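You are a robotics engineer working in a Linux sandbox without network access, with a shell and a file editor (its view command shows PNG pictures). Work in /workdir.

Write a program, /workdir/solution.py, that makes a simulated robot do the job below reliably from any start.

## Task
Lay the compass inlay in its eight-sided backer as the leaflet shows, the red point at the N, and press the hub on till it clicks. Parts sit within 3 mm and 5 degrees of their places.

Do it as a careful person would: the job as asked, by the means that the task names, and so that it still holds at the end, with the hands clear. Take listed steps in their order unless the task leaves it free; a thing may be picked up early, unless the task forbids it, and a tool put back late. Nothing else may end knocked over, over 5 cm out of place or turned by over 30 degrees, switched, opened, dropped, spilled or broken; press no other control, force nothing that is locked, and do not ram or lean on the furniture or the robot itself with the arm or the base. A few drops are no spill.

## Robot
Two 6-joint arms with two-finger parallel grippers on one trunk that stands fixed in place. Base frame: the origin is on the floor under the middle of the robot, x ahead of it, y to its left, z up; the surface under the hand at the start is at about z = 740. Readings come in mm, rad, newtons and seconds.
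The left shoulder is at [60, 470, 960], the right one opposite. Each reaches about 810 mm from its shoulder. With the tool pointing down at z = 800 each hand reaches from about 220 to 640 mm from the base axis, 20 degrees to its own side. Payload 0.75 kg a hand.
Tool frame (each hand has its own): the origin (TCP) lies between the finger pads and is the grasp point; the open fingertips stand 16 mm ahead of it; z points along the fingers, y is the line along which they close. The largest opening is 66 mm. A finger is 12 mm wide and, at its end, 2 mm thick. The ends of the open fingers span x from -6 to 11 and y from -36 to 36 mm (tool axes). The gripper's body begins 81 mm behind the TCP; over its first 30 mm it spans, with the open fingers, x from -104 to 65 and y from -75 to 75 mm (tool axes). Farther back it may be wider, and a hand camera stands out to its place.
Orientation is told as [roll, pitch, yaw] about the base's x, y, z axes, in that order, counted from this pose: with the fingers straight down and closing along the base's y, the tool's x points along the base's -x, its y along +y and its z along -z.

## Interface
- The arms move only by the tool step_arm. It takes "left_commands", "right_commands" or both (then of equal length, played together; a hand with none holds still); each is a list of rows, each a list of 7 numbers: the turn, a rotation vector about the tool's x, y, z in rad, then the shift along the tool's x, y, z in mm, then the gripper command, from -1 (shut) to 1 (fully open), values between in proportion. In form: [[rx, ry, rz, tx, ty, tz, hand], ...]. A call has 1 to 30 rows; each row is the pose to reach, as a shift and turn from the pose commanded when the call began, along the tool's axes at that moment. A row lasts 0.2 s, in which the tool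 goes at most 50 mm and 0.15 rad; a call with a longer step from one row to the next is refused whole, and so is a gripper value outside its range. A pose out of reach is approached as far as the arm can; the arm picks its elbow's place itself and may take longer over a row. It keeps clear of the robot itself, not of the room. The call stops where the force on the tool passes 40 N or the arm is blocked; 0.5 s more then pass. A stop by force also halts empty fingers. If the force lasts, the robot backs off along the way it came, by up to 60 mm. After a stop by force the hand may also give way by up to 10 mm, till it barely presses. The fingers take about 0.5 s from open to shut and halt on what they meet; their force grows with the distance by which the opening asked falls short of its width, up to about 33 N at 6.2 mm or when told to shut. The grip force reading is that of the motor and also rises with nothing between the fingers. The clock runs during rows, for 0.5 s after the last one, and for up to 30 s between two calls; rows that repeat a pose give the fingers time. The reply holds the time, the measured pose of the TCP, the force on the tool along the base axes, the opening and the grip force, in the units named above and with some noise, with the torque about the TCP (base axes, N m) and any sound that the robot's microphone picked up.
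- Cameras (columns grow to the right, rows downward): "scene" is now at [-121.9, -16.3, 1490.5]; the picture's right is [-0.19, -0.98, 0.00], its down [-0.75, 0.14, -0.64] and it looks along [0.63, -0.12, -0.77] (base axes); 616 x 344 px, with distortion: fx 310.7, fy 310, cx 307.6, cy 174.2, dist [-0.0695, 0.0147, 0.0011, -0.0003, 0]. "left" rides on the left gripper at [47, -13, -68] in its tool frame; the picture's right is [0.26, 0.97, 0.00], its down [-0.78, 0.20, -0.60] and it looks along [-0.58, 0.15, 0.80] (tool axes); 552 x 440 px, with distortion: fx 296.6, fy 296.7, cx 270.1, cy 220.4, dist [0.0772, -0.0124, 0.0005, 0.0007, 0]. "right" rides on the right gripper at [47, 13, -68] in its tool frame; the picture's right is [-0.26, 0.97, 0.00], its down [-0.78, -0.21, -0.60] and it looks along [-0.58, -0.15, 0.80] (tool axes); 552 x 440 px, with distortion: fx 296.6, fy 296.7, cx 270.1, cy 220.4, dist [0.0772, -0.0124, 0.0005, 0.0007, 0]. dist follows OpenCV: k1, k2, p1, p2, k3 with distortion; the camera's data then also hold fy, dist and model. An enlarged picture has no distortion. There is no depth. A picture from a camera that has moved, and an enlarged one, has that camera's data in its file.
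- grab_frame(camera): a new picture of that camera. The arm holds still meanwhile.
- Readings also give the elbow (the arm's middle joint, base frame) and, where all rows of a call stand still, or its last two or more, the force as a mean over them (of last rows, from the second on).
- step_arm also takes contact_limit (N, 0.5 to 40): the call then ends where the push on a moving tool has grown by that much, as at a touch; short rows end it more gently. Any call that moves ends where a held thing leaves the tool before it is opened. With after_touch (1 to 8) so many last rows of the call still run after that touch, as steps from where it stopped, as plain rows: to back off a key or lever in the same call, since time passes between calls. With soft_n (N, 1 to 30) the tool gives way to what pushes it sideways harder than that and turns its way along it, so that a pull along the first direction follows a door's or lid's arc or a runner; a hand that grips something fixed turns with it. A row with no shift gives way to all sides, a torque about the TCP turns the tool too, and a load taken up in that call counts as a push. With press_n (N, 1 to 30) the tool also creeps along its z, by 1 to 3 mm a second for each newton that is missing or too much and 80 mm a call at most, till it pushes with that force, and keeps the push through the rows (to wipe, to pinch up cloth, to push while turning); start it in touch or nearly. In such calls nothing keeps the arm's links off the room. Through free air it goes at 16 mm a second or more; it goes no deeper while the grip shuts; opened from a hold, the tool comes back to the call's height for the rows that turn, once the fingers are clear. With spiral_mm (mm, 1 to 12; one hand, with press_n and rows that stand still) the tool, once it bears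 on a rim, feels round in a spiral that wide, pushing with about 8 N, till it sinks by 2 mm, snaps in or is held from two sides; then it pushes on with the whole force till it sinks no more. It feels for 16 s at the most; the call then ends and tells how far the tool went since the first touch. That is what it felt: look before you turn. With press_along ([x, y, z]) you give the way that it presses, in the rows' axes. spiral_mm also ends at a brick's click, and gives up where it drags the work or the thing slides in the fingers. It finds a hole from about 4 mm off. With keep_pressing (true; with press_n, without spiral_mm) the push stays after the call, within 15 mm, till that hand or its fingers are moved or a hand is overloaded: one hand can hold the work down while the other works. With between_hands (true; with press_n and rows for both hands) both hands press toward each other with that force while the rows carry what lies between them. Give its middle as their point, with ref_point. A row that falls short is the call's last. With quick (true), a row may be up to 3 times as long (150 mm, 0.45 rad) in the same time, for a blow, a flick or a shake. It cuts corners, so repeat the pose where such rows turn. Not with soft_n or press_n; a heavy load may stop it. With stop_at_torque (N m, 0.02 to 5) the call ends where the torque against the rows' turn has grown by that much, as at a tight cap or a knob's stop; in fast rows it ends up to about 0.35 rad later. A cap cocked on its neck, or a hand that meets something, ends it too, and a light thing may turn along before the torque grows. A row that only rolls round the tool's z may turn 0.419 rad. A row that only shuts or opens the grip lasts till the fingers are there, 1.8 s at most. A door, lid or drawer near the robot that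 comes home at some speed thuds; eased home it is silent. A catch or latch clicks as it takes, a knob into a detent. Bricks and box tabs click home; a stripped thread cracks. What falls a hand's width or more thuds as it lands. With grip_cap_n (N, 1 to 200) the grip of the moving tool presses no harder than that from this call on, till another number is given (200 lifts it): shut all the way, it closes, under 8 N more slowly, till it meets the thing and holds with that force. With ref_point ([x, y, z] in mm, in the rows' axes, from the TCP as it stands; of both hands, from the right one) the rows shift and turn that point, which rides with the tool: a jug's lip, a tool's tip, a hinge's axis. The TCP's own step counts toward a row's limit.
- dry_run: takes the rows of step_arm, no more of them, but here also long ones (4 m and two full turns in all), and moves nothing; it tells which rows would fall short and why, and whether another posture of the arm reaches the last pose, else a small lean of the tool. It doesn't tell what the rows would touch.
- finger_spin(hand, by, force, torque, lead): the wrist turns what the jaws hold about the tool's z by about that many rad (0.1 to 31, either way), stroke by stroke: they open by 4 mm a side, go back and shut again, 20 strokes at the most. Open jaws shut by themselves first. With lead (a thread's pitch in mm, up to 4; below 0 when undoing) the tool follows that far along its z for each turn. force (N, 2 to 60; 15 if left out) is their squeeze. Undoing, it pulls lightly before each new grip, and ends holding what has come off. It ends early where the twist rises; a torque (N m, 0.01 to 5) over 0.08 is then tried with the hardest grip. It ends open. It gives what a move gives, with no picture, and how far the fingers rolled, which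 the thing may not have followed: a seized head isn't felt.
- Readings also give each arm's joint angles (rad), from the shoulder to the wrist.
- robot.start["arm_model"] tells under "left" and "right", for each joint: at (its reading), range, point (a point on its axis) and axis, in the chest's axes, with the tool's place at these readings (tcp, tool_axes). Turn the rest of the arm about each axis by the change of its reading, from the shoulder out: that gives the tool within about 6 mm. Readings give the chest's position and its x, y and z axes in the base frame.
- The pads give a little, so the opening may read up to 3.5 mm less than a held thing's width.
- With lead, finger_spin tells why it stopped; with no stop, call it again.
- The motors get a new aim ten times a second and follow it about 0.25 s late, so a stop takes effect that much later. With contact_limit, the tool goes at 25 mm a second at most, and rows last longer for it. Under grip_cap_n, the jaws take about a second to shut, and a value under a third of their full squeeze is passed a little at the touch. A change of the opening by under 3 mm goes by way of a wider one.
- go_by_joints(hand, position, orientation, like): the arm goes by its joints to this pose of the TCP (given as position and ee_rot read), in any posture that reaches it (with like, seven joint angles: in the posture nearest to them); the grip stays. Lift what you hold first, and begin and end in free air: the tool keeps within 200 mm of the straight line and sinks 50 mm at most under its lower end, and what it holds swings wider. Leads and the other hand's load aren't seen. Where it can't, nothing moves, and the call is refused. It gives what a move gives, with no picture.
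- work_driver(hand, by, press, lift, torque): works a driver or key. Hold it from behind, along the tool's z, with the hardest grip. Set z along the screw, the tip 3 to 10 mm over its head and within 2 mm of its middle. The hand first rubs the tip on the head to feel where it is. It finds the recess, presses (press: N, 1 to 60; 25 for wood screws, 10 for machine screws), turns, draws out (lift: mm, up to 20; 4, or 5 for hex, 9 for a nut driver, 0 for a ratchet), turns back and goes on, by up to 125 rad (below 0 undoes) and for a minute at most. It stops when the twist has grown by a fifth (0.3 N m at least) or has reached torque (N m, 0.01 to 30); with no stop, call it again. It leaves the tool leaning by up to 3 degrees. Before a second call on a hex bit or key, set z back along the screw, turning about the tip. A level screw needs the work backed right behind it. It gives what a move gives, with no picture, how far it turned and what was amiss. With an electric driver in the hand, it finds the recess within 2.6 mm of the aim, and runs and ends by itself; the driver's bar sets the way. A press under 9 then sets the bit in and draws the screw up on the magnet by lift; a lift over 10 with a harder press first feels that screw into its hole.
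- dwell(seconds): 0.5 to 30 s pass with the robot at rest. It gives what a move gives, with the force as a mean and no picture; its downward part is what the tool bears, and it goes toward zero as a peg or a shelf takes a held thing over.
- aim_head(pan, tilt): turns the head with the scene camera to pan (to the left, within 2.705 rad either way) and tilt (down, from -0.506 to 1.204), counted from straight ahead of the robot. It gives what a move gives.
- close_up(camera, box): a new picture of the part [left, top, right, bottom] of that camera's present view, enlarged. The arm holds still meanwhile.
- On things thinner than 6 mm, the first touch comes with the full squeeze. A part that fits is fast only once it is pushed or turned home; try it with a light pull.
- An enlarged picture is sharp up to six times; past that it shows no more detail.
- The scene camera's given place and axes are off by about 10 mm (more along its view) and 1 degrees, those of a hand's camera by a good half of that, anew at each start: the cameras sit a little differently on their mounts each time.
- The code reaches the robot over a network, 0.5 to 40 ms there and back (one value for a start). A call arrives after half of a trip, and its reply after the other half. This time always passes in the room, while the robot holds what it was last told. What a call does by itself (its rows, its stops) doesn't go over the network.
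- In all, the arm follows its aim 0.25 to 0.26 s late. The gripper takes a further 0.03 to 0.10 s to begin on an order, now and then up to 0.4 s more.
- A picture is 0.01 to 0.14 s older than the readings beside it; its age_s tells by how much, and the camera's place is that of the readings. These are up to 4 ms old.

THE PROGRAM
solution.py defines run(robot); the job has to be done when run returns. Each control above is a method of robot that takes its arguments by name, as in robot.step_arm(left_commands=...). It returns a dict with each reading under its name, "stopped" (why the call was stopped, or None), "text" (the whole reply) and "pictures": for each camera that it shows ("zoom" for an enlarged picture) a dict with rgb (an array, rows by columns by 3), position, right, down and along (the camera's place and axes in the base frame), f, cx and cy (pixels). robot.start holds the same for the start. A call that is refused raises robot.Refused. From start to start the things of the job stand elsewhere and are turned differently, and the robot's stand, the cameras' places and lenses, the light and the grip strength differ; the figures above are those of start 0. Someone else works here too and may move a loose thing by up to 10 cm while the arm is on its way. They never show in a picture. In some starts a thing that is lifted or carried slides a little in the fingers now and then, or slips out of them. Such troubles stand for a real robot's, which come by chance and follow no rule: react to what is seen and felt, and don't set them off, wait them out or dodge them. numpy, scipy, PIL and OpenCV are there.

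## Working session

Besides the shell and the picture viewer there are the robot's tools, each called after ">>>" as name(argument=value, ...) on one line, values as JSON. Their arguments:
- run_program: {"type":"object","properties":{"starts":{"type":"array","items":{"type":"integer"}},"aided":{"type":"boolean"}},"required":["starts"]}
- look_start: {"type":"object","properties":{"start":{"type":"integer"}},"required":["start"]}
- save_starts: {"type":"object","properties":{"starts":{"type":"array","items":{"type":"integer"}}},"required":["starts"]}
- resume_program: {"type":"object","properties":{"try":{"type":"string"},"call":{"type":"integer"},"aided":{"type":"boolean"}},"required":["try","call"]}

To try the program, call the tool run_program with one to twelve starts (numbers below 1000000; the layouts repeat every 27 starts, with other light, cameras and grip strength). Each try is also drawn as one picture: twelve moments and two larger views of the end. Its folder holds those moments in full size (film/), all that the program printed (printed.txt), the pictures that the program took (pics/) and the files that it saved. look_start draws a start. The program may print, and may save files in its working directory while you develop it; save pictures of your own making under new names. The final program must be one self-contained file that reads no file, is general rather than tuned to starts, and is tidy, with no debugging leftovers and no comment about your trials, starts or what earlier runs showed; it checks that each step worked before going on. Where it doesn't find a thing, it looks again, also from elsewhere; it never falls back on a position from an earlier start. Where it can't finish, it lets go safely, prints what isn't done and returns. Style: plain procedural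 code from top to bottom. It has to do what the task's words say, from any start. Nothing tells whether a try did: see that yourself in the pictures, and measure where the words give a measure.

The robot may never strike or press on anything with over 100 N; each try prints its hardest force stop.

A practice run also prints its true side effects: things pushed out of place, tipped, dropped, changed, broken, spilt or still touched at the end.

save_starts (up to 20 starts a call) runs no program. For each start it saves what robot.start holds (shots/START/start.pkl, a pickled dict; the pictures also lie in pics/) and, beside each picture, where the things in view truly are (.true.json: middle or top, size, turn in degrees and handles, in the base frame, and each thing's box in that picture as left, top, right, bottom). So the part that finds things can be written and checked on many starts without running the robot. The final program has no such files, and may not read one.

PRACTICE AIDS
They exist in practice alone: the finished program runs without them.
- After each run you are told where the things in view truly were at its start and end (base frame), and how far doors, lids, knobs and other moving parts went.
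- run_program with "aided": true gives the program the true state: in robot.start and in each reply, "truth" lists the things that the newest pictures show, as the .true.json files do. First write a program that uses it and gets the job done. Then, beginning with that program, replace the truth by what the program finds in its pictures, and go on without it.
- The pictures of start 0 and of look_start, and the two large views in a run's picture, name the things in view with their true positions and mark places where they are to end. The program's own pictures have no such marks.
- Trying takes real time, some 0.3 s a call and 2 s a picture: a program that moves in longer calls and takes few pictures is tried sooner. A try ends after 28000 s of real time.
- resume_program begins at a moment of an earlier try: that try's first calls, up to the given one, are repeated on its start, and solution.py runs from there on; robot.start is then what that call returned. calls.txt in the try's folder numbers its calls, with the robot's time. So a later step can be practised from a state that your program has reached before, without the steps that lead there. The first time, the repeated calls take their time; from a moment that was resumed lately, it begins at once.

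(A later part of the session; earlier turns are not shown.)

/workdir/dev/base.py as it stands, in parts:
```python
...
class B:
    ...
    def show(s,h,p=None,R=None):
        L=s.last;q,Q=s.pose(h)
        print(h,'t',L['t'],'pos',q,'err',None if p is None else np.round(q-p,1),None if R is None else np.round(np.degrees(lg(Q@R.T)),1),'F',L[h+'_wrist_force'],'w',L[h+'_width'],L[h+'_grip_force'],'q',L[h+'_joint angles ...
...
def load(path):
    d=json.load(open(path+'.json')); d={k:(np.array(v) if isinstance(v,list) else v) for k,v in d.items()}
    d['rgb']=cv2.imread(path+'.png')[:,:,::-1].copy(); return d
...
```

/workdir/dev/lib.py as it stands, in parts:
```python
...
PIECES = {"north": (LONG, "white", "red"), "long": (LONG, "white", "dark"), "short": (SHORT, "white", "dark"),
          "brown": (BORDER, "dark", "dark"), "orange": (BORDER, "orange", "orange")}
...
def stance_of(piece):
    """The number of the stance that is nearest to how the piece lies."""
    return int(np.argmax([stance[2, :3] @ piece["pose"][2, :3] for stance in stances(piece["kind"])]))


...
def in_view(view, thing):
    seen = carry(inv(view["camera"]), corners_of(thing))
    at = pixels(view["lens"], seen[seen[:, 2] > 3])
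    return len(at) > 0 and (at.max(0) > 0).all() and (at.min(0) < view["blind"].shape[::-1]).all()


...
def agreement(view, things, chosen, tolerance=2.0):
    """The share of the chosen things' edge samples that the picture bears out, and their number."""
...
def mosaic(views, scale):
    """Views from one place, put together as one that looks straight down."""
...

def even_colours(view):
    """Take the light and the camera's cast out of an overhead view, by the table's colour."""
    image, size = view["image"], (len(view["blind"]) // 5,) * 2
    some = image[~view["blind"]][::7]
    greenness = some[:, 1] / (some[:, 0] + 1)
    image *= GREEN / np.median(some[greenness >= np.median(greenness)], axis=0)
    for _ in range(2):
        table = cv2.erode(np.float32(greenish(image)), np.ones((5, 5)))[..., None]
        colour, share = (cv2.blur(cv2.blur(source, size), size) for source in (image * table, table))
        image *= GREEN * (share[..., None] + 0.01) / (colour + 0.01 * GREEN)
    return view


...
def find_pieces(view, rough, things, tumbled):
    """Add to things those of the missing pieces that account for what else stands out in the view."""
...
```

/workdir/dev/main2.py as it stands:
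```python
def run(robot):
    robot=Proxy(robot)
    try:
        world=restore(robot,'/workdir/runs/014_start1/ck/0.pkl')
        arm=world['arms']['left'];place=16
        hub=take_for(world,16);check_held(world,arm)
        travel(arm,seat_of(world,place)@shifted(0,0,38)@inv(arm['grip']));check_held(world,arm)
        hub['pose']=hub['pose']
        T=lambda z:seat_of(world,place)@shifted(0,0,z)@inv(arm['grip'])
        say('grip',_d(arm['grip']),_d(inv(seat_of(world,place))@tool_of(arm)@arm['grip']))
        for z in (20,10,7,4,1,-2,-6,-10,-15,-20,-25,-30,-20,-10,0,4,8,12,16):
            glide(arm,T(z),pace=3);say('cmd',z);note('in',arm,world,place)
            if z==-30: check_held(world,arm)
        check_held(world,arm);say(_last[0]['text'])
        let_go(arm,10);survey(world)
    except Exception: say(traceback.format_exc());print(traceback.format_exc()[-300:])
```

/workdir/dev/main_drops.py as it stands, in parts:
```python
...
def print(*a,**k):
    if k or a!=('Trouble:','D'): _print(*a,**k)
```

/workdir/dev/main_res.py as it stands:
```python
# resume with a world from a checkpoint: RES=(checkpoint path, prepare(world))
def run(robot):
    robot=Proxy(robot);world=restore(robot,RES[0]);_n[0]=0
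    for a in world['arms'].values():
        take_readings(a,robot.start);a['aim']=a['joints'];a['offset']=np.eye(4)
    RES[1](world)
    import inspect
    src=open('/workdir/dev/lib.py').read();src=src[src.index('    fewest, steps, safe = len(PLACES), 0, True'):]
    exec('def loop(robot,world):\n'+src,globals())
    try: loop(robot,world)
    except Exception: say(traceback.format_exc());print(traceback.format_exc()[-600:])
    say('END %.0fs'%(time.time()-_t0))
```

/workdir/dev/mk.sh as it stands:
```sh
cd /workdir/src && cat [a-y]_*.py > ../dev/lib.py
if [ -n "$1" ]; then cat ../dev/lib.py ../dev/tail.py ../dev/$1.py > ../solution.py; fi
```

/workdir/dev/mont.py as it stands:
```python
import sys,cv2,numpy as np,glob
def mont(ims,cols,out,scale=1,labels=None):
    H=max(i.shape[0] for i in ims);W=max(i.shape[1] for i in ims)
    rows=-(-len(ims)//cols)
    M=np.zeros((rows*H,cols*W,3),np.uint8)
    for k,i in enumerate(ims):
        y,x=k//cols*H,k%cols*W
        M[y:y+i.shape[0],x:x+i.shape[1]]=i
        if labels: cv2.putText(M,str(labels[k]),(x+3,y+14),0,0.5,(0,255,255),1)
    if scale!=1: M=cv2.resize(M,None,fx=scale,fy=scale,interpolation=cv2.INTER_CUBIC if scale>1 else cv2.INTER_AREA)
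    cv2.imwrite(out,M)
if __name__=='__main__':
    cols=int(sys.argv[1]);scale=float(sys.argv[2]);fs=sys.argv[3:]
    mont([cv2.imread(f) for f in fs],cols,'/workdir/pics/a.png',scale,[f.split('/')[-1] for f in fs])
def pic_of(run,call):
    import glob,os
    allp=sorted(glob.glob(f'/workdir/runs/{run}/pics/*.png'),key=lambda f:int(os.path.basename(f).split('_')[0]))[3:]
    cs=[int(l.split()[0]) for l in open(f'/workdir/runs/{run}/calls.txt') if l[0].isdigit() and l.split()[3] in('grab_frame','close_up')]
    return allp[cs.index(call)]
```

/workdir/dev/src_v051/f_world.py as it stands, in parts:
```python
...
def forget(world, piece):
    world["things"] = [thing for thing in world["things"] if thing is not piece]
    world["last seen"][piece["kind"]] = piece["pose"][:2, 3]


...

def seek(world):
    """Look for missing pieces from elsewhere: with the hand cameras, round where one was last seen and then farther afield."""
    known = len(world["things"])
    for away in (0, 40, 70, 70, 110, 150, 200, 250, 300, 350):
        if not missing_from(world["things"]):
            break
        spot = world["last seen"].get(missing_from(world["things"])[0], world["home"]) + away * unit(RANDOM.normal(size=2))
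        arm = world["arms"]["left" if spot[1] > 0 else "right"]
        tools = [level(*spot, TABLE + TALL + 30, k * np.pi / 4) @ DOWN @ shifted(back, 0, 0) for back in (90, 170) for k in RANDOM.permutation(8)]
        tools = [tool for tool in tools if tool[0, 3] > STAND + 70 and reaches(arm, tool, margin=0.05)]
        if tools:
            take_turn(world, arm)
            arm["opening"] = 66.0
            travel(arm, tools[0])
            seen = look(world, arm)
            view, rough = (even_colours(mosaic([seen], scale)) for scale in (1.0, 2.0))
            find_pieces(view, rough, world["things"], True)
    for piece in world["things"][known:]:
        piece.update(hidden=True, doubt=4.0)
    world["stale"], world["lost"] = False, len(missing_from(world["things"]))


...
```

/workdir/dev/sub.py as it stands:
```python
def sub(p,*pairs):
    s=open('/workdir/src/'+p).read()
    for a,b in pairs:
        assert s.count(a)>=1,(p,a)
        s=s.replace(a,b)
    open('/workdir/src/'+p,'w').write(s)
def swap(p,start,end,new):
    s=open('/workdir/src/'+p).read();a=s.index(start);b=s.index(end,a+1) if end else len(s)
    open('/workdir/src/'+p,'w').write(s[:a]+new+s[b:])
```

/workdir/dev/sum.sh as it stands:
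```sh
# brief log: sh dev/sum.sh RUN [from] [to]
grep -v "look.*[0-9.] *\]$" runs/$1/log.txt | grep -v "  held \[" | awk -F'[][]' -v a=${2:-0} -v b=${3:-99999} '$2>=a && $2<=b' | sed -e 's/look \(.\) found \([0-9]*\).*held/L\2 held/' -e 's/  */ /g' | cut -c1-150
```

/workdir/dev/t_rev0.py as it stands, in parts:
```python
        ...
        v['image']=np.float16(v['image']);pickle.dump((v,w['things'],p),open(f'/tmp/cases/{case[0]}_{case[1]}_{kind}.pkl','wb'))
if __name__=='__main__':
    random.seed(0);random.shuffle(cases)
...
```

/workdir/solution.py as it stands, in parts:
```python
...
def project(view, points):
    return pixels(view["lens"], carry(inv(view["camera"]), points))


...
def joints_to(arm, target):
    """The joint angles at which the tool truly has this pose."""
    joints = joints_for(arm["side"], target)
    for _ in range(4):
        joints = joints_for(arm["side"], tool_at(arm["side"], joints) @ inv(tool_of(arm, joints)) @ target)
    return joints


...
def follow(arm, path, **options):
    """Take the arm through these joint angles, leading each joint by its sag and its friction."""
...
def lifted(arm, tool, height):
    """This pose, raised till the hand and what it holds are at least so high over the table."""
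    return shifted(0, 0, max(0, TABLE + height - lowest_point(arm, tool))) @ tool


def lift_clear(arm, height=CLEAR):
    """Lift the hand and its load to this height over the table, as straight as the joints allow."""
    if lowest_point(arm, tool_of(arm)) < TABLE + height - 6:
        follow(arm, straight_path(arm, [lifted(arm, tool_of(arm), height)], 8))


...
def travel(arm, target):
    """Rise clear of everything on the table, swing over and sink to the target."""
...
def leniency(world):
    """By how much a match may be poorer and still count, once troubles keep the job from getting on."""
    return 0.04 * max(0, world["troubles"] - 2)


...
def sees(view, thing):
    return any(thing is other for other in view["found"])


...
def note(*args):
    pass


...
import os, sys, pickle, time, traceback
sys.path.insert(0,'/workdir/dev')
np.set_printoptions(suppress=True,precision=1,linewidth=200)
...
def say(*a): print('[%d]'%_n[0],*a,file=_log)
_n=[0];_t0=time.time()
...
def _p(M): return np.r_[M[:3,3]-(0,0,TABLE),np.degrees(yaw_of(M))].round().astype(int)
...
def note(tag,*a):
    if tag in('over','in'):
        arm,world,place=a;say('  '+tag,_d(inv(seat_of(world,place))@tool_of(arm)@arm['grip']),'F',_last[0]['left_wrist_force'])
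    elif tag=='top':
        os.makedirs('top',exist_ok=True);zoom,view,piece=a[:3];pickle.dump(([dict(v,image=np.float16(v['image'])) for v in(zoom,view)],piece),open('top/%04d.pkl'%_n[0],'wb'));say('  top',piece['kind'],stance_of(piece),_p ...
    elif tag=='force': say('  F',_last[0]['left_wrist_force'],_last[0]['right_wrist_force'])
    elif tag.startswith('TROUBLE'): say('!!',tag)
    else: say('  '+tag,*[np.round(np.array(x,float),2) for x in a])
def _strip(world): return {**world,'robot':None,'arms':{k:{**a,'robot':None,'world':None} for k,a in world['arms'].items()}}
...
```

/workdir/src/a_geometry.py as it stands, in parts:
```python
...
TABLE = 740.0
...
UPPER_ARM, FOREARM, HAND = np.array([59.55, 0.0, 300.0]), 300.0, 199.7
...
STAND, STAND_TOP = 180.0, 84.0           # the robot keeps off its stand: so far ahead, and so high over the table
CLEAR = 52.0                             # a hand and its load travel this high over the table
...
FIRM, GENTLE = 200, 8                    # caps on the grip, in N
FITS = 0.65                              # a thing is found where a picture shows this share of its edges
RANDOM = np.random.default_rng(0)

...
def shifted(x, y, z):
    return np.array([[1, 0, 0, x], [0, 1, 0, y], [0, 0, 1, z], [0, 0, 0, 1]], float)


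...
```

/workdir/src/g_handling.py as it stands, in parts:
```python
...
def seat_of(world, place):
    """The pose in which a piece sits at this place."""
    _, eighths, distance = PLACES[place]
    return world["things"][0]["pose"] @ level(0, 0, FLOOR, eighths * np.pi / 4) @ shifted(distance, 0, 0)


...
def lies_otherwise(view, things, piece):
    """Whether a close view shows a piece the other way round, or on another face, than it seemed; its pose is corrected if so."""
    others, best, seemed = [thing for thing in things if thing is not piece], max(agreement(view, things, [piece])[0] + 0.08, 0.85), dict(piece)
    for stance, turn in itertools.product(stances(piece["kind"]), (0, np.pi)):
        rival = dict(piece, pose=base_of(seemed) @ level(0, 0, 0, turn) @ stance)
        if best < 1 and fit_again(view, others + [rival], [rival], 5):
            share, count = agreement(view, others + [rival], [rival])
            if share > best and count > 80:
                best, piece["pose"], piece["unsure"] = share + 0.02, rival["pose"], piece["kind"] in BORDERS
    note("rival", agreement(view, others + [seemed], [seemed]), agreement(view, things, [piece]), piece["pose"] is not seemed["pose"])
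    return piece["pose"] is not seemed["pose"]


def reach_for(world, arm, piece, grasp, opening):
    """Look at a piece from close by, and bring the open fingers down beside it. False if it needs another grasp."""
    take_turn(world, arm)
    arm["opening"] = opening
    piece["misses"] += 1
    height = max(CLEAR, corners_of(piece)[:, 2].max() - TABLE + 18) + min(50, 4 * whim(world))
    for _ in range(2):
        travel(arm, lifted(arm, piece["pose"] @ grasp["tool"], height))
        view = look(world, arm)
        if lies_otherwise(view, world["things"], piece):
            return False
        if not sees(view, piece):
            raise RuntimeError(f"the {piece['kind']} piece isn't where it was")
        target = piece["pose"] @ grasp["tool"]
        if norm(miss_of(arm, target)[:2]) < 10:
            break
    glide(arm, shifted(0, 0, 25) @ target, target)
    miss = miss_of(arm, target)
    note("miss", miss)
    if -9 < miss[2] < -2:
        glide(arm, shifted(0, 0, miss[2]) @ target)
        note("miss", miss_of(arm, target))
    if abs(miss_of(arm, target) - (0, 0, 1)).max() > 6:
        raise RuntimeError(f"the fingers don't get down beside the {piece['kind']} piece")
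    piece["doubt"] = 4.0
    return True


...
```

>>> run_program(starts=[27010,27003,27006,27008])

```text
start 27010: the program ran to its end; ended at 377 s after 124 calls; force stops 0; side effects: none; picture: runs/055_start27010/film.png
truly, at the start (base frame, mm): north point middle [624.0, 265.0, 751.0], turned -87.0 degrees; long point middle [629.0, 330.0, 751.0], turned -93.0 degrees; long point middle [624.0, 395.0, 751.0], turned -87.0 degrees; long point middle [625.0, 545.0, 751.0], turned 111.0 degrees; short point middle [469.0, 249.0, 751.0], turned 119.0 degrees; short point middle [498.0, 325.0, 751.0], turned -88.0 degrees; short point middle [493.0, 385.0, 751.0], turned -92.0 degrees; short point middle [519.0, 482.0, 751.0], turned -163.0 degrees; brown border piece middle [503.0, -239.0, 751.0], turned 127.0 degrees; orange border piece middle [632.0, -229.0, 751.0], turned -1.0 degrees; brown border piece middle [675.0, -434.0, 751.0], turned -160.0 degrees; orange border piece middle [632.0, -361.0, 751.0], turned -1.0 degrees; brown border piece middle [367.0, -257.0, 751.0], turned 164.0 degrees; orange border piece middle [492.0, -341.0, 751.0], turned -4.0 degrees; brown border piece middle [632.0, -295.0, 751.0], turned 1.0 degrees; orange border piece middle [417.0, -402.0, 751.0], turned 11.0 degrees
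truly, at the end (base frame, mm): north point middle [624.0, 265.0, 751.0], turned -87.0 degrees; long point middle [629.0, 330.0, 751.0], turned -93.0 degrees; long point middle [624.0, 395.0, 751.0], turned -87.0 degrees; long point middle [625.0, 545.0, 751.0], turned 111.0 degrees; short point middle [469.0, 249.0, 751.0], turned 119.0 degrees; short point middle [498.0, 325.0, 751.0], turned -88.0 degrees; short point middle [493.0, 385.0, 751.0], turned -92.0 degrees; short point middle [519.0, 482.0, 751.0], turned -163.0 degrees; brown border piece middle [503.0, -239.0, 751.0], turned 127.0 degrees; orange border piece middle [632.0, -229.0, 751.0], turned -1.0 degrees; brown border piece middle [675.0, -434.0, 751.0], turned -160.0 degrees; orange border piece middle [632.0, -361.0, 751.0], turned -1.0 degrees; brown border piece middle [367.0, -257.0, 751.0], turned 164.0 degrees; orange border piece middle [492.0, -341.0, 751.0], turned -4.0 degrees; brown border piece middle [632.0, -295.0, 751.0], turned 1.0 degrees; orange border piece middle [417.0, -402.0, 751.0], turned 11.0 degrees
The inlay is laid and the hub has clicked on; the backer stands 0 mm from where it stood.

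start 27003: the program ran to its end; ended at 369 s after 122 calls; force stops 0; side effects: none; picture: runs/055_start27003/film.png
truly, at the start (base frame, mm): north point middle [624.0, 158.0, 751.0], turned -84.0 degrees; long point middle [654.0, 224.0, 751.0], turned -95.0 degrees; long point middle [561.0, 291.0, 751.0], turned 87.0 degrees; long point middle [551.0, 428.0, 751.0], turned 121.0 degrees; short point middle [503.0, 171.0, 751.0], turned -90.0 degrees; short point middle [399.0, 142.0, 751.0], turned -88.0 degrees; short point middle [387.0, 278.0, 751.0], turned 119.0 degrees; short point middle [460.0, 332.0, 751.0], turned 14.0 degrees; brown border piece middle [560.0, -249.0, 751.0], turned 179.0 degrees; orange border piece middle [743.0, -300.0, 751.0], turned -4.0 degrees; brown border piece middle [322.0, -268.0, 751.0], turned 141.0 degrees; orange border piece middle [649.0, -457.0, 751.0], turned 6.0 degrees; brown border piece middle [677.0, -533.0, 751.0], turned -158.0 degrees; orange border piece middle [550.0, -315.0, 751.0], turned 179.0 degrees; brown border piece middle [720.0, -361.0, 751.0], turned 5.0 degrees; orange border piece middle [429.0, -437.0, 751.0], turned 5.0 degrees
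truly, at the end (base frame, mm): north point middle [624.0, 158.0, 751.0], turned -84.0 degrees; long point middle [654.0, 224.0, 751.0], turned -95.0 degrees; long point middle [561.0, 291.0, 751.0], turned 87.0 degrees; long point middle [551.0, 428.0, 751.0], turned 121.0 degrees; short point middle [503.0, 171.0, 751.0], turned -90.0 degrees; short point middle [399.0, 142.0, 751.0], turned -88.0 degrees; short point middle [387.0, 278.0, 751.0], turned 119.0 degrees; short point middle [460.0, 332.0, 751.0], turned 14.0 degrees; brown border piece middle [560.0, -249.0, 751.0], turned 179.0 degrees; orange border piece middle [743.0, -300.0, 751.0], turned -4.0 degrees; brown border piece middle [322.0, -268.0, 751.0], turned 141.0 degrees; orange border piece middle [649.0, -457.0, 751.0], turned 6.0 degrees; brown border piece middle [677.0, -533.0, 751.0], turned -158.0 degrees; orange border piece middle [550.0, -315.0, 751.0], turned 179.0 degrees; brown border piece middle [720.0, -361.0, 751.0], turned 5.0 degrees; orange border piece middle [429.0, -437.0, 751.0], turned 5.0 degrees
The inlay is laid and the hub has clicked on; the backer stands 0 mm from where it stood.

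start 27006: the program ran to its end; ended at 366 s after 122 calls; force stops 0; side effects: none; picture: runs/055_start27006/film.png
truly, at the start (base frame, mm): north point middle [666.0, 197.0, 751.0], turned -91.0 degrees; long point middle [671.0, 253.0, 751.0], turned -89.0 degrees; long point middle [705.0, 368.0, 751.0], turned -155.0 degrees; long point middle [631.0, 519.0, 751.0], turned -88.0 degrees; short point middle [503.0, 209.0, 751.0], turned -119.0 degrees; short point middle [462.0, 286.0, 751.0], turned -78.0 degrees; short point middle [597.0, 333.0, 751.0], turned -86.0 degrees; short point middle [415.0, 450.0, 751.0], turned 156.0 degrees; brown border piece middle [318.0, -71.0, 751.0], turned -20.0 degrees; orange border piece middle [633.0, -285.0, 751.0], turned 171.0 degrees; brown border piece middle [466.0, -346.0, 751.0], turned 23.0 degrees; orange border piece middle [599.0, -449.0, 751.0], turned 100.0 degrees; brown border piece middle [384.0, -235.0, 751.0], turned -154.0 degrees; orange border piece middle [650.0, -213.0, 751.0], turned 4.0 degrees; brown border piece middle [623.0, -343.0, 751.0], turned 0.0 degrees; orange border piece middle [429.0, -471.0, 751.0], turned 28.0 degrees
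truly, at the end (base frame, mm): north point middle [666.0, 197.0, 751.0], turned -91.0 degrees; long point middle [671.0, 253.0, 751.0], turned -89.0 degrees; long point middle [705.0, 368.0, 751.0], turned -155.0 degrees; long point middle [631.0, 519.0, 751.0], turned -88.0 degrees; short point middle [503.0, 209.0, 751.0], turned -119.0 degrees; short point middle [462.0, 286.0, 751.0], turned -78.0 degrees; short point middle [597.0, 333.0, 751.0], turned -86.0 degrees; short point middle [415.0, 450.0, 751.0], turned 156.0 degrees; brown border piece middle [318.0, -71.0, 751.0], turned -20.0 degrees; orange border piece middle [633.0, -285.0, 751.0], turned 171.0 degrees; brown border piece middle [466.0, -346.0, 751.0], turned 23.0 degrees; orange border piece middle [599.0, -449.0, 751.0], turned 100.0 degrees; brown border piece middle [384.0, -235.0, 751.0], turned -154.0 degrees; orange border piece middle [650.0, -213.0, 751.0], turned 4.0 degrees; brown border piece middle [623.0, -343.0, 751.0], turned 0.0 degrees; orange border piece middle [429.0, -471.0, 751.0], turned 28.0 degrees
The inlay is laid and the hub has clicked on; the backer stands 0 mm from where it stood.

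start 27008: the program ran to its end; ended at 333 s after 116 calls; force stops 0; side effects: none; picture: runs/055_start27008/film.png
truly, at the start (base frame, mm): north point middle [592.0, 273.0, 751.0], turned -90.0 degrees; long point middle [637.0, 330.0, 751.0], turned -100.0 degrees; long point middle [668.0, 433.0, 751.0], turned -80.0 degrees; long point middle [591.0, 542.0, 751.0], turned -97.0 degrees; short point middle [442.0, 263.0, 751.0], turned -85.0 degrees; short point middle [346.0, 280.0, 751.0], turned 114.0 degrees; short point middle [493.0, 377.0, 751.0], turned -175.0 degrees; short point middle [338.0, 476.0, 751.0], turned 176.0 degrees; brown border piece middle [323.0, -186.0, 751.0], turned -83.0 degrees; orange border piece middle [657.0, -220.0, 751.0], turned 4.0 degrees; brown border piece middle [473.0, -304.0, 751.0], turned 2.0 degrees; orange border piece middle [725.0, -375.0, 751.0], turned 21.0 degrees; brown border piece middle [426.0, -203.0, 751.0], turned 125.0 degrees; orange border piece middle [654.0, -156.0, 751.0], turned 2.0 degrees; brown border piece middle [642.0, -298.0, 751.0], turned 6.0 degrees; orange border piece middle [526.0, -405.0, 751.0], turned 44.0 degrees
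truly, at the end (base frame, mm): north point middle [592.0, 273.0, 751.0], turned -90.0 degrees; long point middle [637.0, 330.0, 751.0], turned -100.0 degrees; long point middle [668.0, 433.0, 751.0], turned -80.0 degrees; long point middle [591.0, 542.0, 751.0], turned -97.0 degrees; short point middle [442.0, 263.0, 751.0], turned -85.0 degrees; short point middle [346.0, 280.0, 751.0], turned 114.0 degrees; short point middle [493.0, 377.0, 751.0], turned -175.0 degrees; short point middle [338.0, 476.0, 751.0], turned 176.0 degrees; brown border piece middle [323.0, -186.0, 751.0], turned -83.0 degrees; orange border piece middle [657.0, -220.0, 751.0], turned 4.0 degrees; brown border piece middle [473.0, -304.0, 751.0], turned 2.0 degrees; orange border piece middle [725.0, -375.0, 751.0], turned 21.0 degrees; brown border piece middle [426.0, -203.0, 751.0], turned 125.0 degrees; orange border piece middle [654.0, -156.0, 751.0], turned 2.0 degrees; brown border piece middle [642.0, -298.0, 751.0], turned 6.0 degrees; orange border piece middle [526.0, -405.0, 751.0], turned 44.0 degrees
The inlay is laid and the hub has clicked on; the backer stands 0 mm from where it stood.
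```

```bash
cd /workdir && cp dev/solution_v051.py solution.py; python - <<'E'
import sys;sys.path.insert(0,'dev')
from sub import *
sub('d_survey.py',
('''def even_colours(view):
    """Take the light and the camera's cast out of an overhead view, by the table's colour."""''',
'''def even_colours(view, bare=True):
    """Take the light and the camera's cast out of an overhead view, by the table's colour. bare: where the table may show."""'''),
('''    some = image[~view["blind"]][::7]''','''    some = image[~view["blind"] & bare][::7]'''))
E
sh dev/mk.sh; cat > dev/t_seek.py <<'E'
import sys,pickle,glob,time
sys.path.insert(0,'/workdir/dev')
from lib import *
import lib
from multiprocessing import Pool
cv2.setNumThreads(1)
np.set_printoptions(suppress=True,precision=2,linewidth=220)
mode=sys.argv[1]
lib.missing_from=lambda t:list(PIECES)+['hub']
def one(f):
    v,T=pickle.load(open(f,'rb'));v['image']=np.float32(v['image']);w=pickle.load(open(f.split('views')[0]+'ck/0.pkl','rb'))[1]
    t0=time.time();seen=(~mosaic([v],2)['blind']&w['bare'][::-2,::-2]).sum()
    if seen<500: return f,seen,[],0
    view,rough=(even_colours(mosaic([v],s),w['bare'][::-s,::-s] if mode=='new' else True) for s in(1,2))
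    n=len(T)
    try: find_pieces(view,rough,T,True)
    except Exception as e: return f,seen,repr(e)[:80],0
    return f,seen,[(p['kind'],stance_of(p),p['pose'][:3,3].round(),'%.2f/%d'%agreement(v,T,[p])) for p in T[n:]],time.time()-t0
if __name__=='__main__':
    R=Pool(2).map(one,sorted(glob.glob('runs/055_*/views/*.pkl'))[::int(sys.argv[2])],1)
    for r in R:
        if r[2] or r[1]<500: print(*r)
    print(len(R),np.mean([r[3] for r in R]))
E
export OMP_NUM_THREADS=1 OPENBLAS_NUM_THREADS=1; time python dev/t_seek.py new 1
```

```text
Still running in the background as job /tmp/bash_jobs.1000/fa38903f49ad (pid 4918).
```

```bash
cd /workdir && ps aux | grep t_seek | head; free -m; cat /tmp/bash_jobs.1000/fa38903f49ad/stdout /tmp/bash_jobs.1000/fa38903f49ad/stderr; ls -lu --time-style=full-iso runs/055_*/views/*.pkl | awk '{print $7,$9}' | sort | tail -4
```

```text
agent     5090  0.0  0.0   4320  2632 ?        S    14:56   0:00 grep t_seek
               total        used        free      shared  buff/cache   available
Mem:            3984         553        3145          13         548        3431
Swap:              0           0           0
14:56:42.534873389 runs/055_start27008/views/0100.pkl
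14:56:42.770873401 runs/055_start27008/views/0103.pkl
14:56:42.970873410 runs/055_start27008/views/0106.pkl
14:56:43.182873420 runs/055_start27008/views/0109.pkl
```

```bash
cd /workdir && ls -lu --time-style=full-iso runs/055_*/views/*.pkl | awk '{print substr($7,1,8),$9}' | sort | awk '{print $1}' | uniq -c | tail; sleep 120; cat /tmp/bash_jobs.1000/fa38903f49ad/stdout /tmp/bash_jobs.1000/fa38903f49ad/stderr
```

```text
      1 14:54:57
      1 14:55:21
      1 14:55:33
      1 14:55:59
      3 14:56:00
      2 14:56:01
      1 14:56:08
      3 14:56:36
      3 14:56:42
      1 14:56:43
```

```bash
cat /tmp/bash_jobs.1000/fa38903f49ad/stdout /tmp/bash_jobs.1000/fa38903f49ad/stderr
```

```text
runs/055_start27003/views/0051.pkl 11795 [('brown', 2, array([817., 540., 756.]), '0.63/71')] 45.96225547790527
runs/055_start27003/views/0058.pkl 38533 [('north', 1, array([538., 542., 752.]), '0.75/80')] 46.150221824645996
runs/055_start27006/views/0050.pkl 14261 [('brown', 2, array([154., 553., 756.]), '0.22/133')] 7.317815780639648
runs/055_start27008/views/0052.pkl 40370 [('brown', 1, array([178., 530., 772.]), '0.59/168')] 7.635042905807495
runs/055_start27008/views/0055.pkl 12520 [('brown', 0, array([172., 504., 740.]), '0.80/115'), ('brown', 1, array([170., 389., 761.]), '0.71/168')] 18.913294792175293
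runs/055_start27008/views/0059.pkl 29382 [('brown', 0, array([170., 365., 740.]), '0.67/182')] 17.184508800506592
runs/055_start27008/views/0068.pkl 61918 [('long', 1, array([561., 586., 758.]), '0.74/31')] 36.01297903060913
runs/055_start27008/views/0097.pkl 52917 [('brown', 2, array([175., 195., 770.]), '0.57/88')] 41.02613306045532
runs/055_start27010/views/0054.pkl 25102 [('brown', 2, array([147., 491., 756.]), '0.23/124')] 11.778666019439697
runs/055_start27010/views/0071.pkl 17769 [('brown', 2, array([148., 512., 756.]), '0.23/136')] 3.498905658721924
runs/055_start27010/views/0078.pkl 45688 [('brown', 0, array([154., 382., 740.]), '0.70/56'), ('brown', 1, array([162., 460., 773.]), '0.23/111')] 12.519330501556396
runs/055_start27010/views/0084.pkl 33195 [('north', 1, array([ 806., -145.,  752.]), '0.69/26')] 5.983581781387329
runs/055_start27010/views/0114.pkl 238 [] 0
128 20.099113263189793

real	21m41.505s
user	42m25.906s
sys	0m4.870s
```

```bash
cd /workdir && cat > dev/t_seek2.py <<'E'
import sys,pickle,glob,time
sys.path.insert(0,'/workdir/dev')
from lib import *
from mont import mont
import collections
np.set_printoptions(suppress=True,precision=2,linewidth=220)
R=collections.defaultdict(list)
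for f in sorted(glob.glob('runs/055_*/views/*.pkl')):
    v,T=pickle.load(open(f,'rb'));v['image']=np.float32(v['image'])
    for p in T[1:]:
        if in_view(v,p):
            a=agreement(v,T,[p])
            if a[1]>25: R[p['kind']].append(a)
for k,a in R.items(): a=np.array(a);print(k,len(a),np.percentile(a[:,0],[2,5,10,25,50]),np.percentile(a[:,1],[10,25,50]))
fs=['27008/views/0055','27008/views/0059','27010/views/0078','27003/views/0058','27008/views/0097','27010/views/0054']
mont([np.uint8(np.clip(pickle.load(open(f'runs/055_start{f}.pkl','rb'))[0]['image'],0,255))[...,::-1] for f in fs],3,'pics/a.png',0.8,fs)
E
python dev/t_seek2.py
```

```text
long 111 [0.71 0.79 0.88 0.96 1.  ] [50. 70. 98.]
short 112 [0.78 0.86 0.89 0.96 1.  ] [38.1  57.75 82.5 ]
hub 11 [0.73 0.76 0.81 0.85 0.88] [38.  39.5 48. ]
brown 135 [0.89 0.93 0.96 0.99 1.  ] [50.4 65.  91. ]
north 29 [0.75 0.83 0.91 0.97 1.  ] [29.4 39.  64. ]
orange 138 [0.78 0.94 0.96 1.   1.  ] [46.7  67.25 95.  ]
```

View /workdir/pics/a.png

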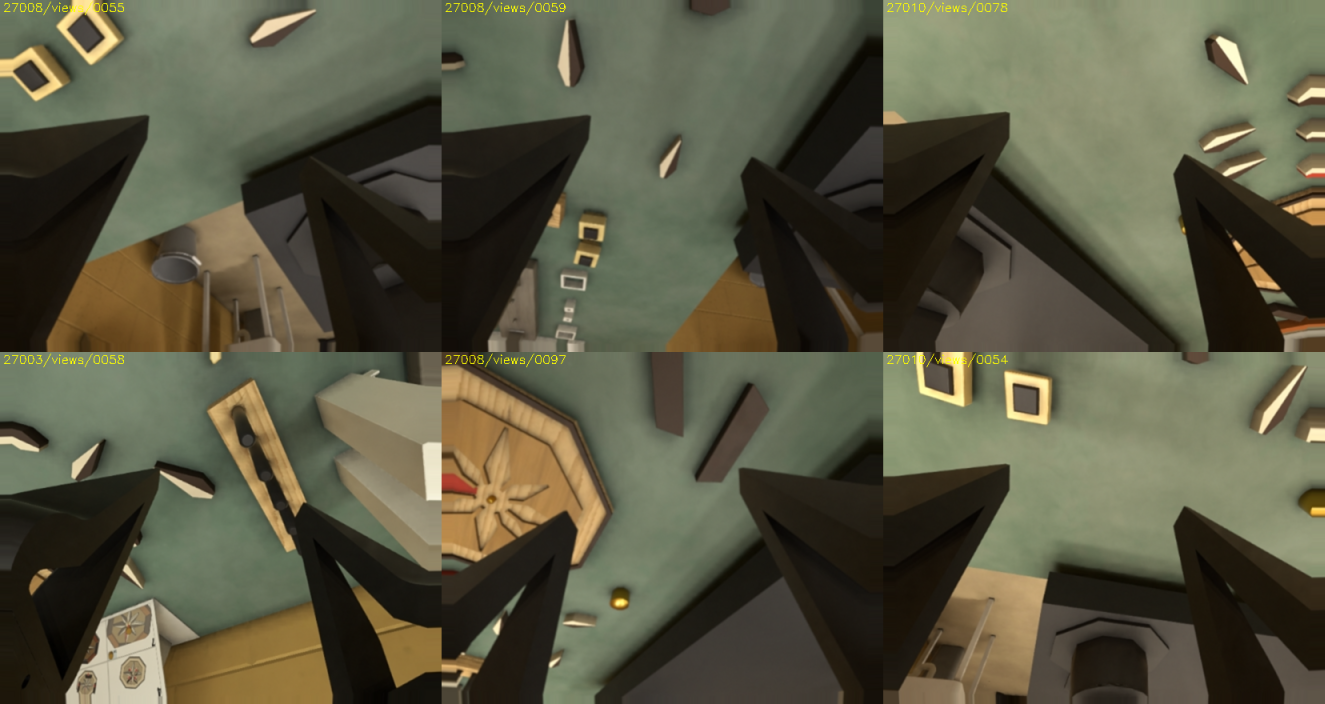

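```bash
cd /workdir && python - <<'E'
import sys;sys.path.insert(0,'dev')
from sub import *
sub('a_geometry.py',('''FITS = 0.65                              # a thing is found where a picture shows this share of its edges
''','''FITS, SURE = 0.65, 0.76                  # the share of a thing's edges that must show to find it, and to touch it
'''))
sub('f_world.py',
('''def seek(world):''','''def shows_surely(world, view, piece):
    return agreement(view, world["things"], [piece])[0] > SURE - leniency(world)


def find_by_hand(world, arm):
    """Add those of the missing pieces that a picture of the hand camera shows in front of the stand."""
    seen, known, views = look(world, arm), len(world["things"]), []
    for scale in (1, 2):
        view, bare = mosaic([seen], scale), world["bare"][::-scale, ::-scale]
        view["blind"][int(project(view, (STAND, 0, TABLE))[1]):] = True
        if np.mean(bare & ~view["blind"]) < 0.005:
            return
        views.append(even_colours(view, bare))
    find_pieces(*views, world["things"], True)
    world["things"][known:] = [dict(piece, hidden=True, doubt=4.0) for piece in world["things"][known:] if shows_surely(world, seen, piece)]


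def seek(world):'''),
('''    known = len(world["things"])
    for away''','''    for away'''),
('''            seen = look(world, arm)
            view, rough = (even_colours(mosaic([seen], scale)) for scale in (1.0, 2.0))
            find_pieces(view, rough, world["things"], True)
    for piece in world["things"][known:]:
        piece.update(hidden=True, doubt=4.0)
''','''            find_by_hand(world, arm)
'''))
sub('g_handling.py',('''        if not sees(view, piece):
            raise RuntimeError(f"the {piece['kind']} piece isn't where it was")
        target =''','''        if not (sees(view, piece) and shows_surely(world, view, piece)):
            raise RuntimeError(f"the {piece['kind']} piece isn't where it was")
        target ='''),
('''note("rival", agreement(view, others + [seemed], [seemed]), agreement(view, things, [piece]), piece["pose"] is not seemed["pose"])''',
'''note("rival %s %d %.2f/%d -> %d %.2f/%d %s" % (piece["kind"], stance_of(seemed), *agreement(view, others + [seemed], [seemed]), stance_of(piece), *agreement(view, things, [piece]), "CHANGED" * (piece["pose"] is not seemed["pose"])))'''))
E
cat dev/main_res.py > dev/main_hub.py; cat >> dev/main_hub.py <<'E'
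def prep(w):
    global _t0;_t0=time.time();w['stale']=True
RES=('/workdir/runs/053_start27010/ck/16.pkl',prep)
_ns=next_step;_cnt=[0,0];_rng=np.random.default_rng(int(time.time()*1000)%2**31+os.getpid());_armed=[False]
_hv=head_views
def head_views(robot):
    v=_hv(robot);os.makedirs('hv',exist_ok=True);_w[0] and pickle.dump(([dict(x,image=np.float16(x['image'])) for x in v],_strip(_w[0])),open('hv/%04d.pkl'%_n[0],'wb'));return v
_w=[None];_lk=look
def look(world,arm):
    v=_lk(world,arm);os.makedirs('views',exist_ok=True)
    pickle.dump((dict(v,image=np.float16(v['image']),found=None),world['things'],{k:arm[k] for k in('grip','mount','width','held')}),open('views/%04d.pkl'%_n[0],'wb'));return v
def lay(world,place):
    arm=world['arms']['left'];piece=arm['held'];_cnt[1]+=1
    say('#### IN HAND after',_cnt[0],'steps, troubles',world['troubles']);_cnt[0]=0;world['troubles']=0
    a=_rng.uniform(0,2*np.pi);r=_rng.uniform(15,175);d=np.array([np.cos(a),np.sin(a),0])
    t=lifted(arm,shifted(*d*r)@seat_of(world,place)@inv(arm['grip']),CLEAR)
    v=_rng.uniform(3,22);travel(arm,shifted(*d*2*v)@t);look(world,arm)
    say('DROP',round(r),_p(t),round(v));arm['opening']=60
    try: follow(arm,[joints_to(arm,shifted(*d*k*v)@t) for k in(1,0,-1,-1)])
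    except RuntimeError: pass
    arm['held']=None;piece['pose']=t@arm['grip'];forget(world,piece);lift_clear(arm,80);world['stale']=True
def next_step(world):
    _w[0]=world;_cnt[0]+=1
    if _cnt[0]>22 or time.time()-_t0>LIMIT: say('GIVE UP/TIME');return False
    return _ns(world)
LIMIT=600
E
sed -i "s/src=src\[src.index('    fewest, steps, safe = len(PLACES), 0, True'):\]/&.replace('steps > 70','False')/" dev/main_hub.py; sh dev/mk.sh main_hub; python -m py_compile solution.py
```

```text
(no output)
```

>>> resume_program(try="053_start27010", call=527)

```text
start 27010: the program ran to its end; ended at 1943 s after 201 calls; force stops 0; side effects: none; picture: runs/056_start27010/film.png
truly, at the start (base frame, mm): north point middle [624.0, 265.0, 751.0], turned -87.0 degrees; long point middle [629.0, 330.0, 751.0], turned -93.0 degrees; long point middle [624.0, 395.0, 751.0], turned -87.0 degrees; long point middle [625.0, 545.0, 751.0], turned 111.0 degrees; short point middle [469.0, 249.0, 751.0], turned 119.0 degrees; short point middle [498.0, 325.0, 751.0], turned -88.0 degrees; short point middle [493.0, 385.0, 751.0], turned -92.0 degrees; short point middle [519.0, 482.0, 751.0], turned -163.0 degrees; brown border piece middle [503.0, -239.0, 751.0], turned 127.0 degrees; orange border piece middle [632.0, -229.0, 751.0], turned -1.0 degrees; brown border piece middle [675.0, -434.0, 751.0], turned -160.0 degrees; orange border piece middle [632.0, -361.0, 751.0], turned -1.0 degrees; brown border piece middle [367.0, -257.0, 751.0], turned 164.0 degrees; orange border piece middle [492.0, -341.0, 751.0], turned -4.0 degrees; brown border piece middle [632.0, -295.0, 751.0], turned 1.0 degrees; orange border piece middle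 [417.0, -402.0, 751.0], turned 11.0 degrees
truly, at the end (base frame, mm): north point middle [469.0, 208.0, 763.0], turned -90.0 degrees; long point middle [334.0, 208.0, 763.0], turned 90.0 degrees; long point middle [402.0, 276.0, 763.0], turned 0.0 degrees; long point middle [401.0, 141.0, 763.0], turned 180.0 degrees; short point middle [442.0, 248.0, 763.0], turned -45.0 degrees; short point middle [441.0, 169.0, 763.0], turned -135.0 degrees; short point middle [363.0, 247.0, 763.0], turned 45.0 degrees; short point middle [361.0, 169.0, 763.0], turned 135.0 degrees; brown border piece middle [401.0, 343.0, 763.0], turned 0.0 degrees; orange border piece middle [497.0, 302.0, 763.0], turned -45.0 degrees; brown border piece middle [401.0, 74.0, 763.0], turned 180.0 degrees; orange border piece middle [496.0, 113.0, 763.0], turned -135.0 degrees; brown border piece middle [536.0, 208.0, 763.0], turned -90.0 degrees; orange border piece middle [307.0, 303.0, 763.0], turned 45.0 degrees; brown border piece middle [267.0, 209.0, 763.0], turned 90.0 degrees; orange border piece middle [307.0, 113.0, 763.0], turned 135.0 degrees
Trouble: the hub piece isn't where it was
Trouble: no hub piece is found
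Trouble: no hub piece is found
Trouble: no hub piece is found
The inlay is laid and the hub has clicked on; the backer stands 225 mm from where it stood.
```

```bash
cd /workdir && cp dev/solution_v051.py solution.py; sh dev/sum.sh 056_start27010 | grep -v route; ls runs/056_start27010/dbg | tr '\n' ' '
```

```text
[11] survey 18 backer [404 209 0 0] missing [] strays [] 14s
[11] pick l hub [374 488 0 0] lean [0. 0.] at [ 0. 0. 21.5] open 59.0
[14] rival hub 0 0.99/140 -> 0 0.99/140 
[15] miss [1.3 0.2 0.9]
[17] w 36.2 of 37.4
[17] #### IN HAND after 2 steps, troubles 0
[19] DROP 106 [301 195 88 23] 11
[32] survey 17 backer [404 209 0 0] missing ['hub'] strays [] 61s
[35] seek []
[35] pick l hub [274 192 30 0] lean [-0. 0.] at [ 0. 0. 16.] open 59.0
[38] rival hub 0 0.75/185 -> 0 0.75/185 
[38] !! TROUBLE RuntimeError("the hub piece isn't where it was")
[50] survey 18 backer [404 209 0 0] missing [] strays [('hub', 0, array([275, 192, 34, -2]), 1)] 103s
[50] pick l hub [275 192 34 -2] lean [ 1.2 -0.1] at [ 0. 0. 16.] open 59.0
[53] rival hub 0 0.77/173 -> 0 0.77/173 
[54] miss [ 0.6 -1.4 1.1]
[56] w 35.8 of 37.4
[57] put [278. 42.] 0.0 0.0 0.0
[59] miss [ 0.3 -0.8 -0.1]
[61] pick l hub [278 43 0 0] lean [-0. -0.] at [ 0. 0. 21.5] open 59.0
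[63] rival hub 0 0.98/144 -> 0 0.98/144 
[64] miss [ 0. -1.8 0.5]
[66] w 36.2 of 37.4
[66] #### IN HAND after 6 steps, troubles 1
[68] DROP 115 [499 280 89 149] 12
[81] survey 17 backer [404 209 0 0] missing ['hub'] strays [] 170s
[102] seek ['hub']
[102] !! TROUBLE RuntimeError('no hub piece is found')
[113] survey 17 backer [404 209 0 0] missing ['hub'] strays [] 316s
[134] seek ['hub']
[134] !! TROUBLE RuntimeError('no hub piece is found')
[145] survey 17 backer [404 209 0 0] missing ['hub'] strays [] 461s
[165] seek ['hub']
[165] !! TROUBLE RuntimeError('no hub piece is found')
[176] survey 17 backer [404 209 0 0] missing ['hub'] strays [] 593s
[201] seek ['hub']
[201] GIVE UP/TIME
[201] END 739s
0011_s.jpg 0014.jpg 0019.jpg 0032_s.jpg 0035.jpg 0038.jpg 0050_s.jpg 0053.jpg 0057.jpg 0063.jpg 0068.jpg 0081_s.jpg 0084.jpg 0086.jpg 0089.jpg 0091.jpg 0094.jpg 0096.jpg 0098.jpg 0100.jpg 0102.jpg 0113_s.jpg 0116.jpg 0118.jpg 0120.jpg 0122.jpg 0124.jpg 0127.jpg 0129.jpg 0131.jpg 0134.jpg 0145_s.jpg 0148.jpg 0150.jpg 0152.jpg 0154.jpg 0156.jpg 0158.jpg 0160.jpg 0162.jpg 0165.jpg 0176_s.jpg 0179.jpg 0181.jpg 0183.jpg 0185.jpg 0187.jpg 0189.jpg 0191.jpg 0194.jpg 0197.jpg 0201.jpg 
```

```bash
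cd /workdir && P=runs/056_start27010/dbg; python dev/mont.py 3 0.95 $P/0032_s.jpg $P/0035.jpg $P/0038.jpg $P/0081_s.jpg $P/0084.jpg $P/0086.jpg $P/0089.jpg $P/0116.jpg $P/0118.jpg
```

```text
(no output)
```

View /workdir/pics/a.png

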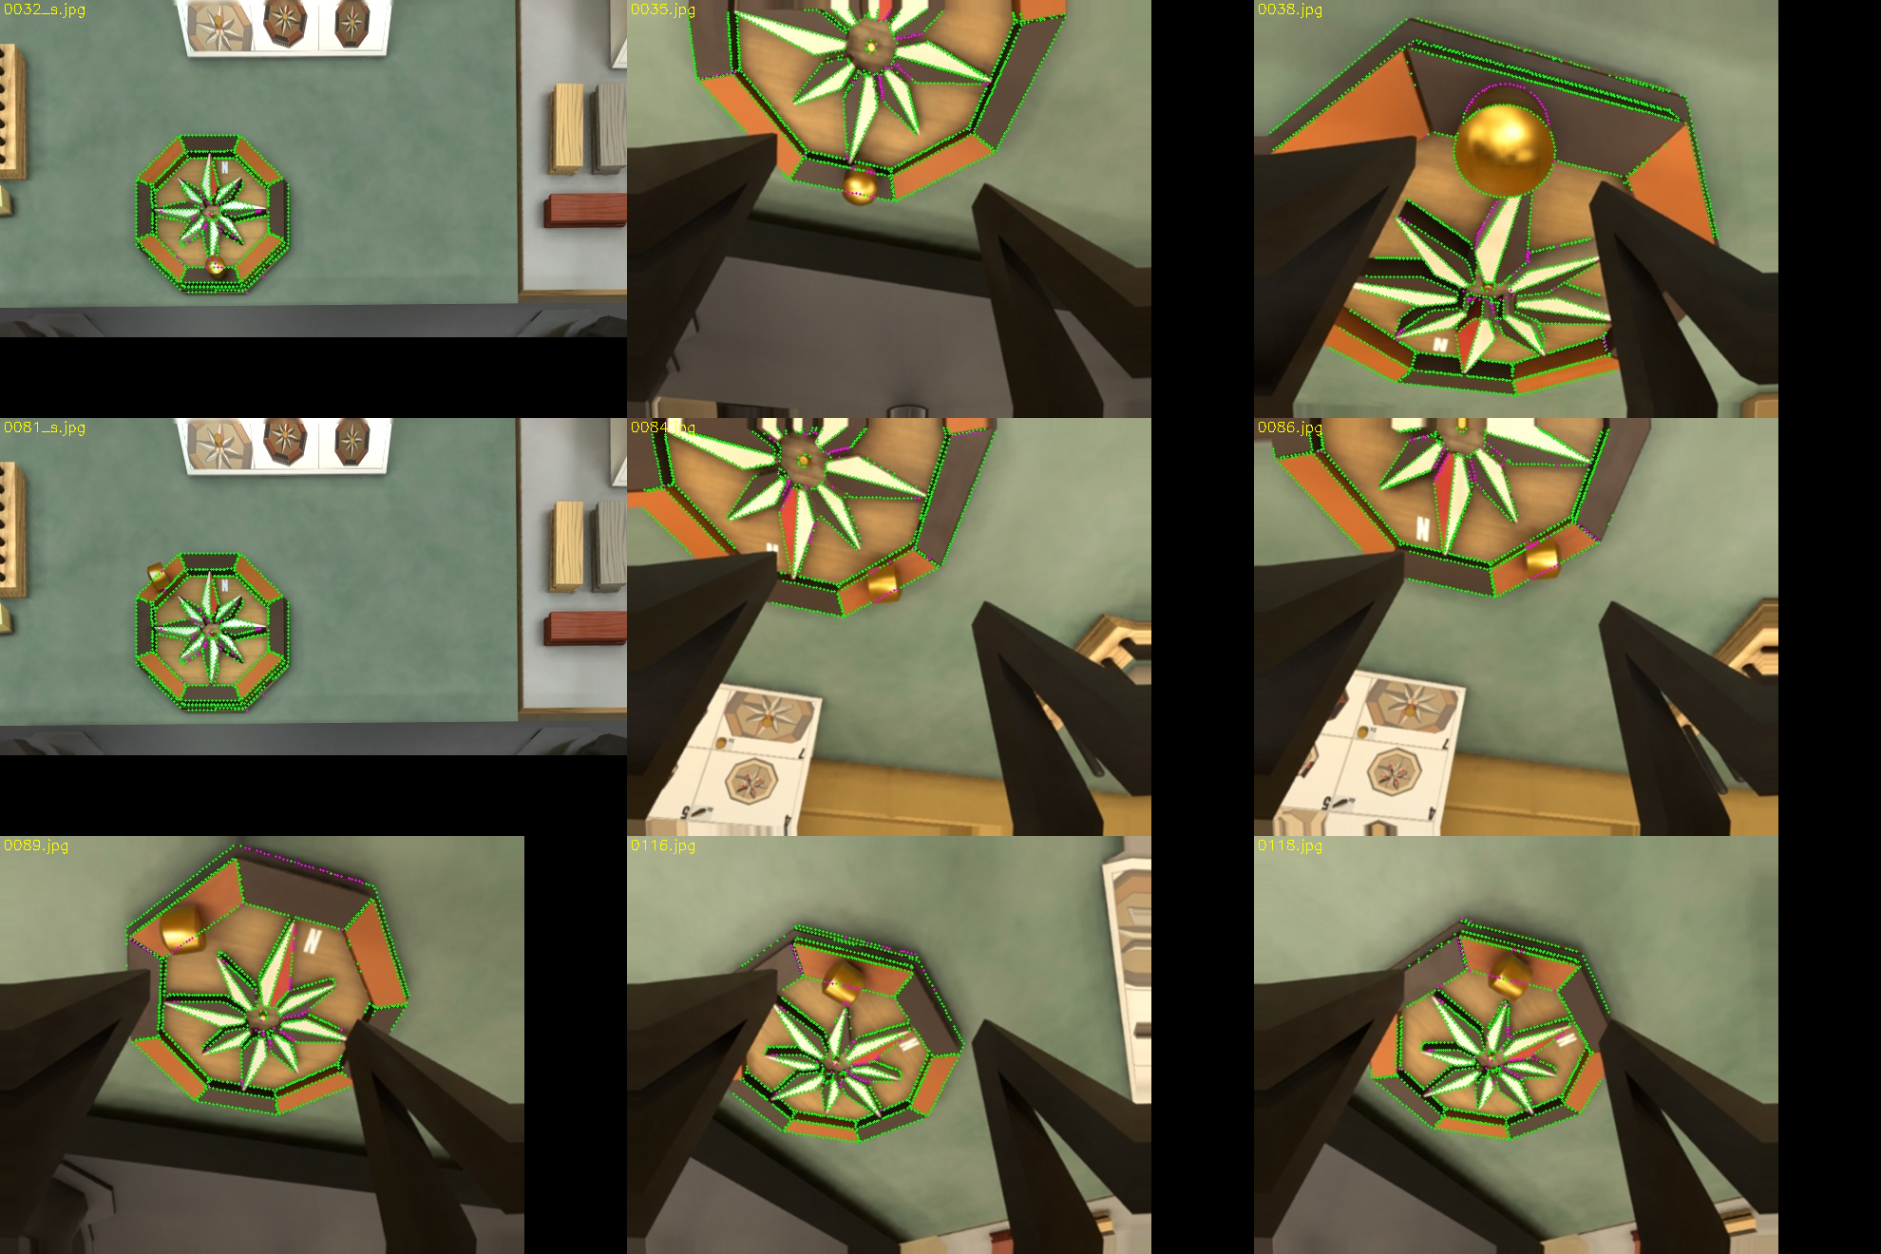

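```bash
cd /workdir && cat > dev/t_gold.py <<'E'
import sys,pickle,glob,time
sys.path.insert(0,'/workdir/dev')
from lib import *
from mont import mont
ims=[]
def tiles(im,c,R):
    x,y=c;im=cv2.copyMakeBorder(im,R,R,R,R,cv2.BORDER_REPLICATE)
    t=cv2.resize(im[y:y+2*R,x:x+2*R],(220,220),interpolation=cv2.INTER_CUBIC).clip(0,255)
    h,s,v=cv2.split(cv2.cvtColor(np.float32(t/255),cv2.COLOR_RGB2HSV))
    cm=lambda a:cv2.applyColorMap(np.uint8(np.clip(a,0,1)*255),cv2.COLORMAP_TURBO)
    return np.vstack([np.uint8(t)[...,::-1],cm((h-15)/50),cm(s)])
for n,c,R in(('0035',(245,197),45),('0038',(263,150),100),('0084',(270,175),45),('0089',(192,100),55),('0116',(228,155),55),('0063',(255,170),100),('0014',(255,170),100)):
    v=pickle.load(open(f'runs/056_start27010/views/{n}.pkl','rb'))[0];ims.append(tiles(np.float32(v['image']),c,R))
V,w=pickle.load(open('runs/056_start27010/hv/0081.pkl','rb'));V=[dict(v,image=np.float32(v['image'])) for v in V]
m=mosaic(V,1.);ims.append(tiles(m['image'],(330,332),60))
mont(ims,8,'pics/a.png')
E
python dev/t_gold.py; grep -l "DROP hub" runs/*/log.txt | tr '\n' ' '; ls -d runs/0[0-4]*/pics/ | while read d; do n=$(ls $d | wc -l); [ $n -gt 0 ] && echo -n "$d:$n "; done
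```

```text
runs/034_start1/log.txt runs/034_start2/log.txt runs/035_start0/log.txt runs/035_start1/log.txt runs/035_start8/log.txt runs/036_start3/log.txt runs/036_start8/log.txt runs/046_start71/log.txt runs/046_start72/log.txt runs/046_start81/log.txt runs/050_start110/log.txt runs/050_start111/log.txt runs/050_start116/log.txt runs/050_start119/log.txt runs/002_start1/pics/:1 runs/010_start0/pics/:1 
```

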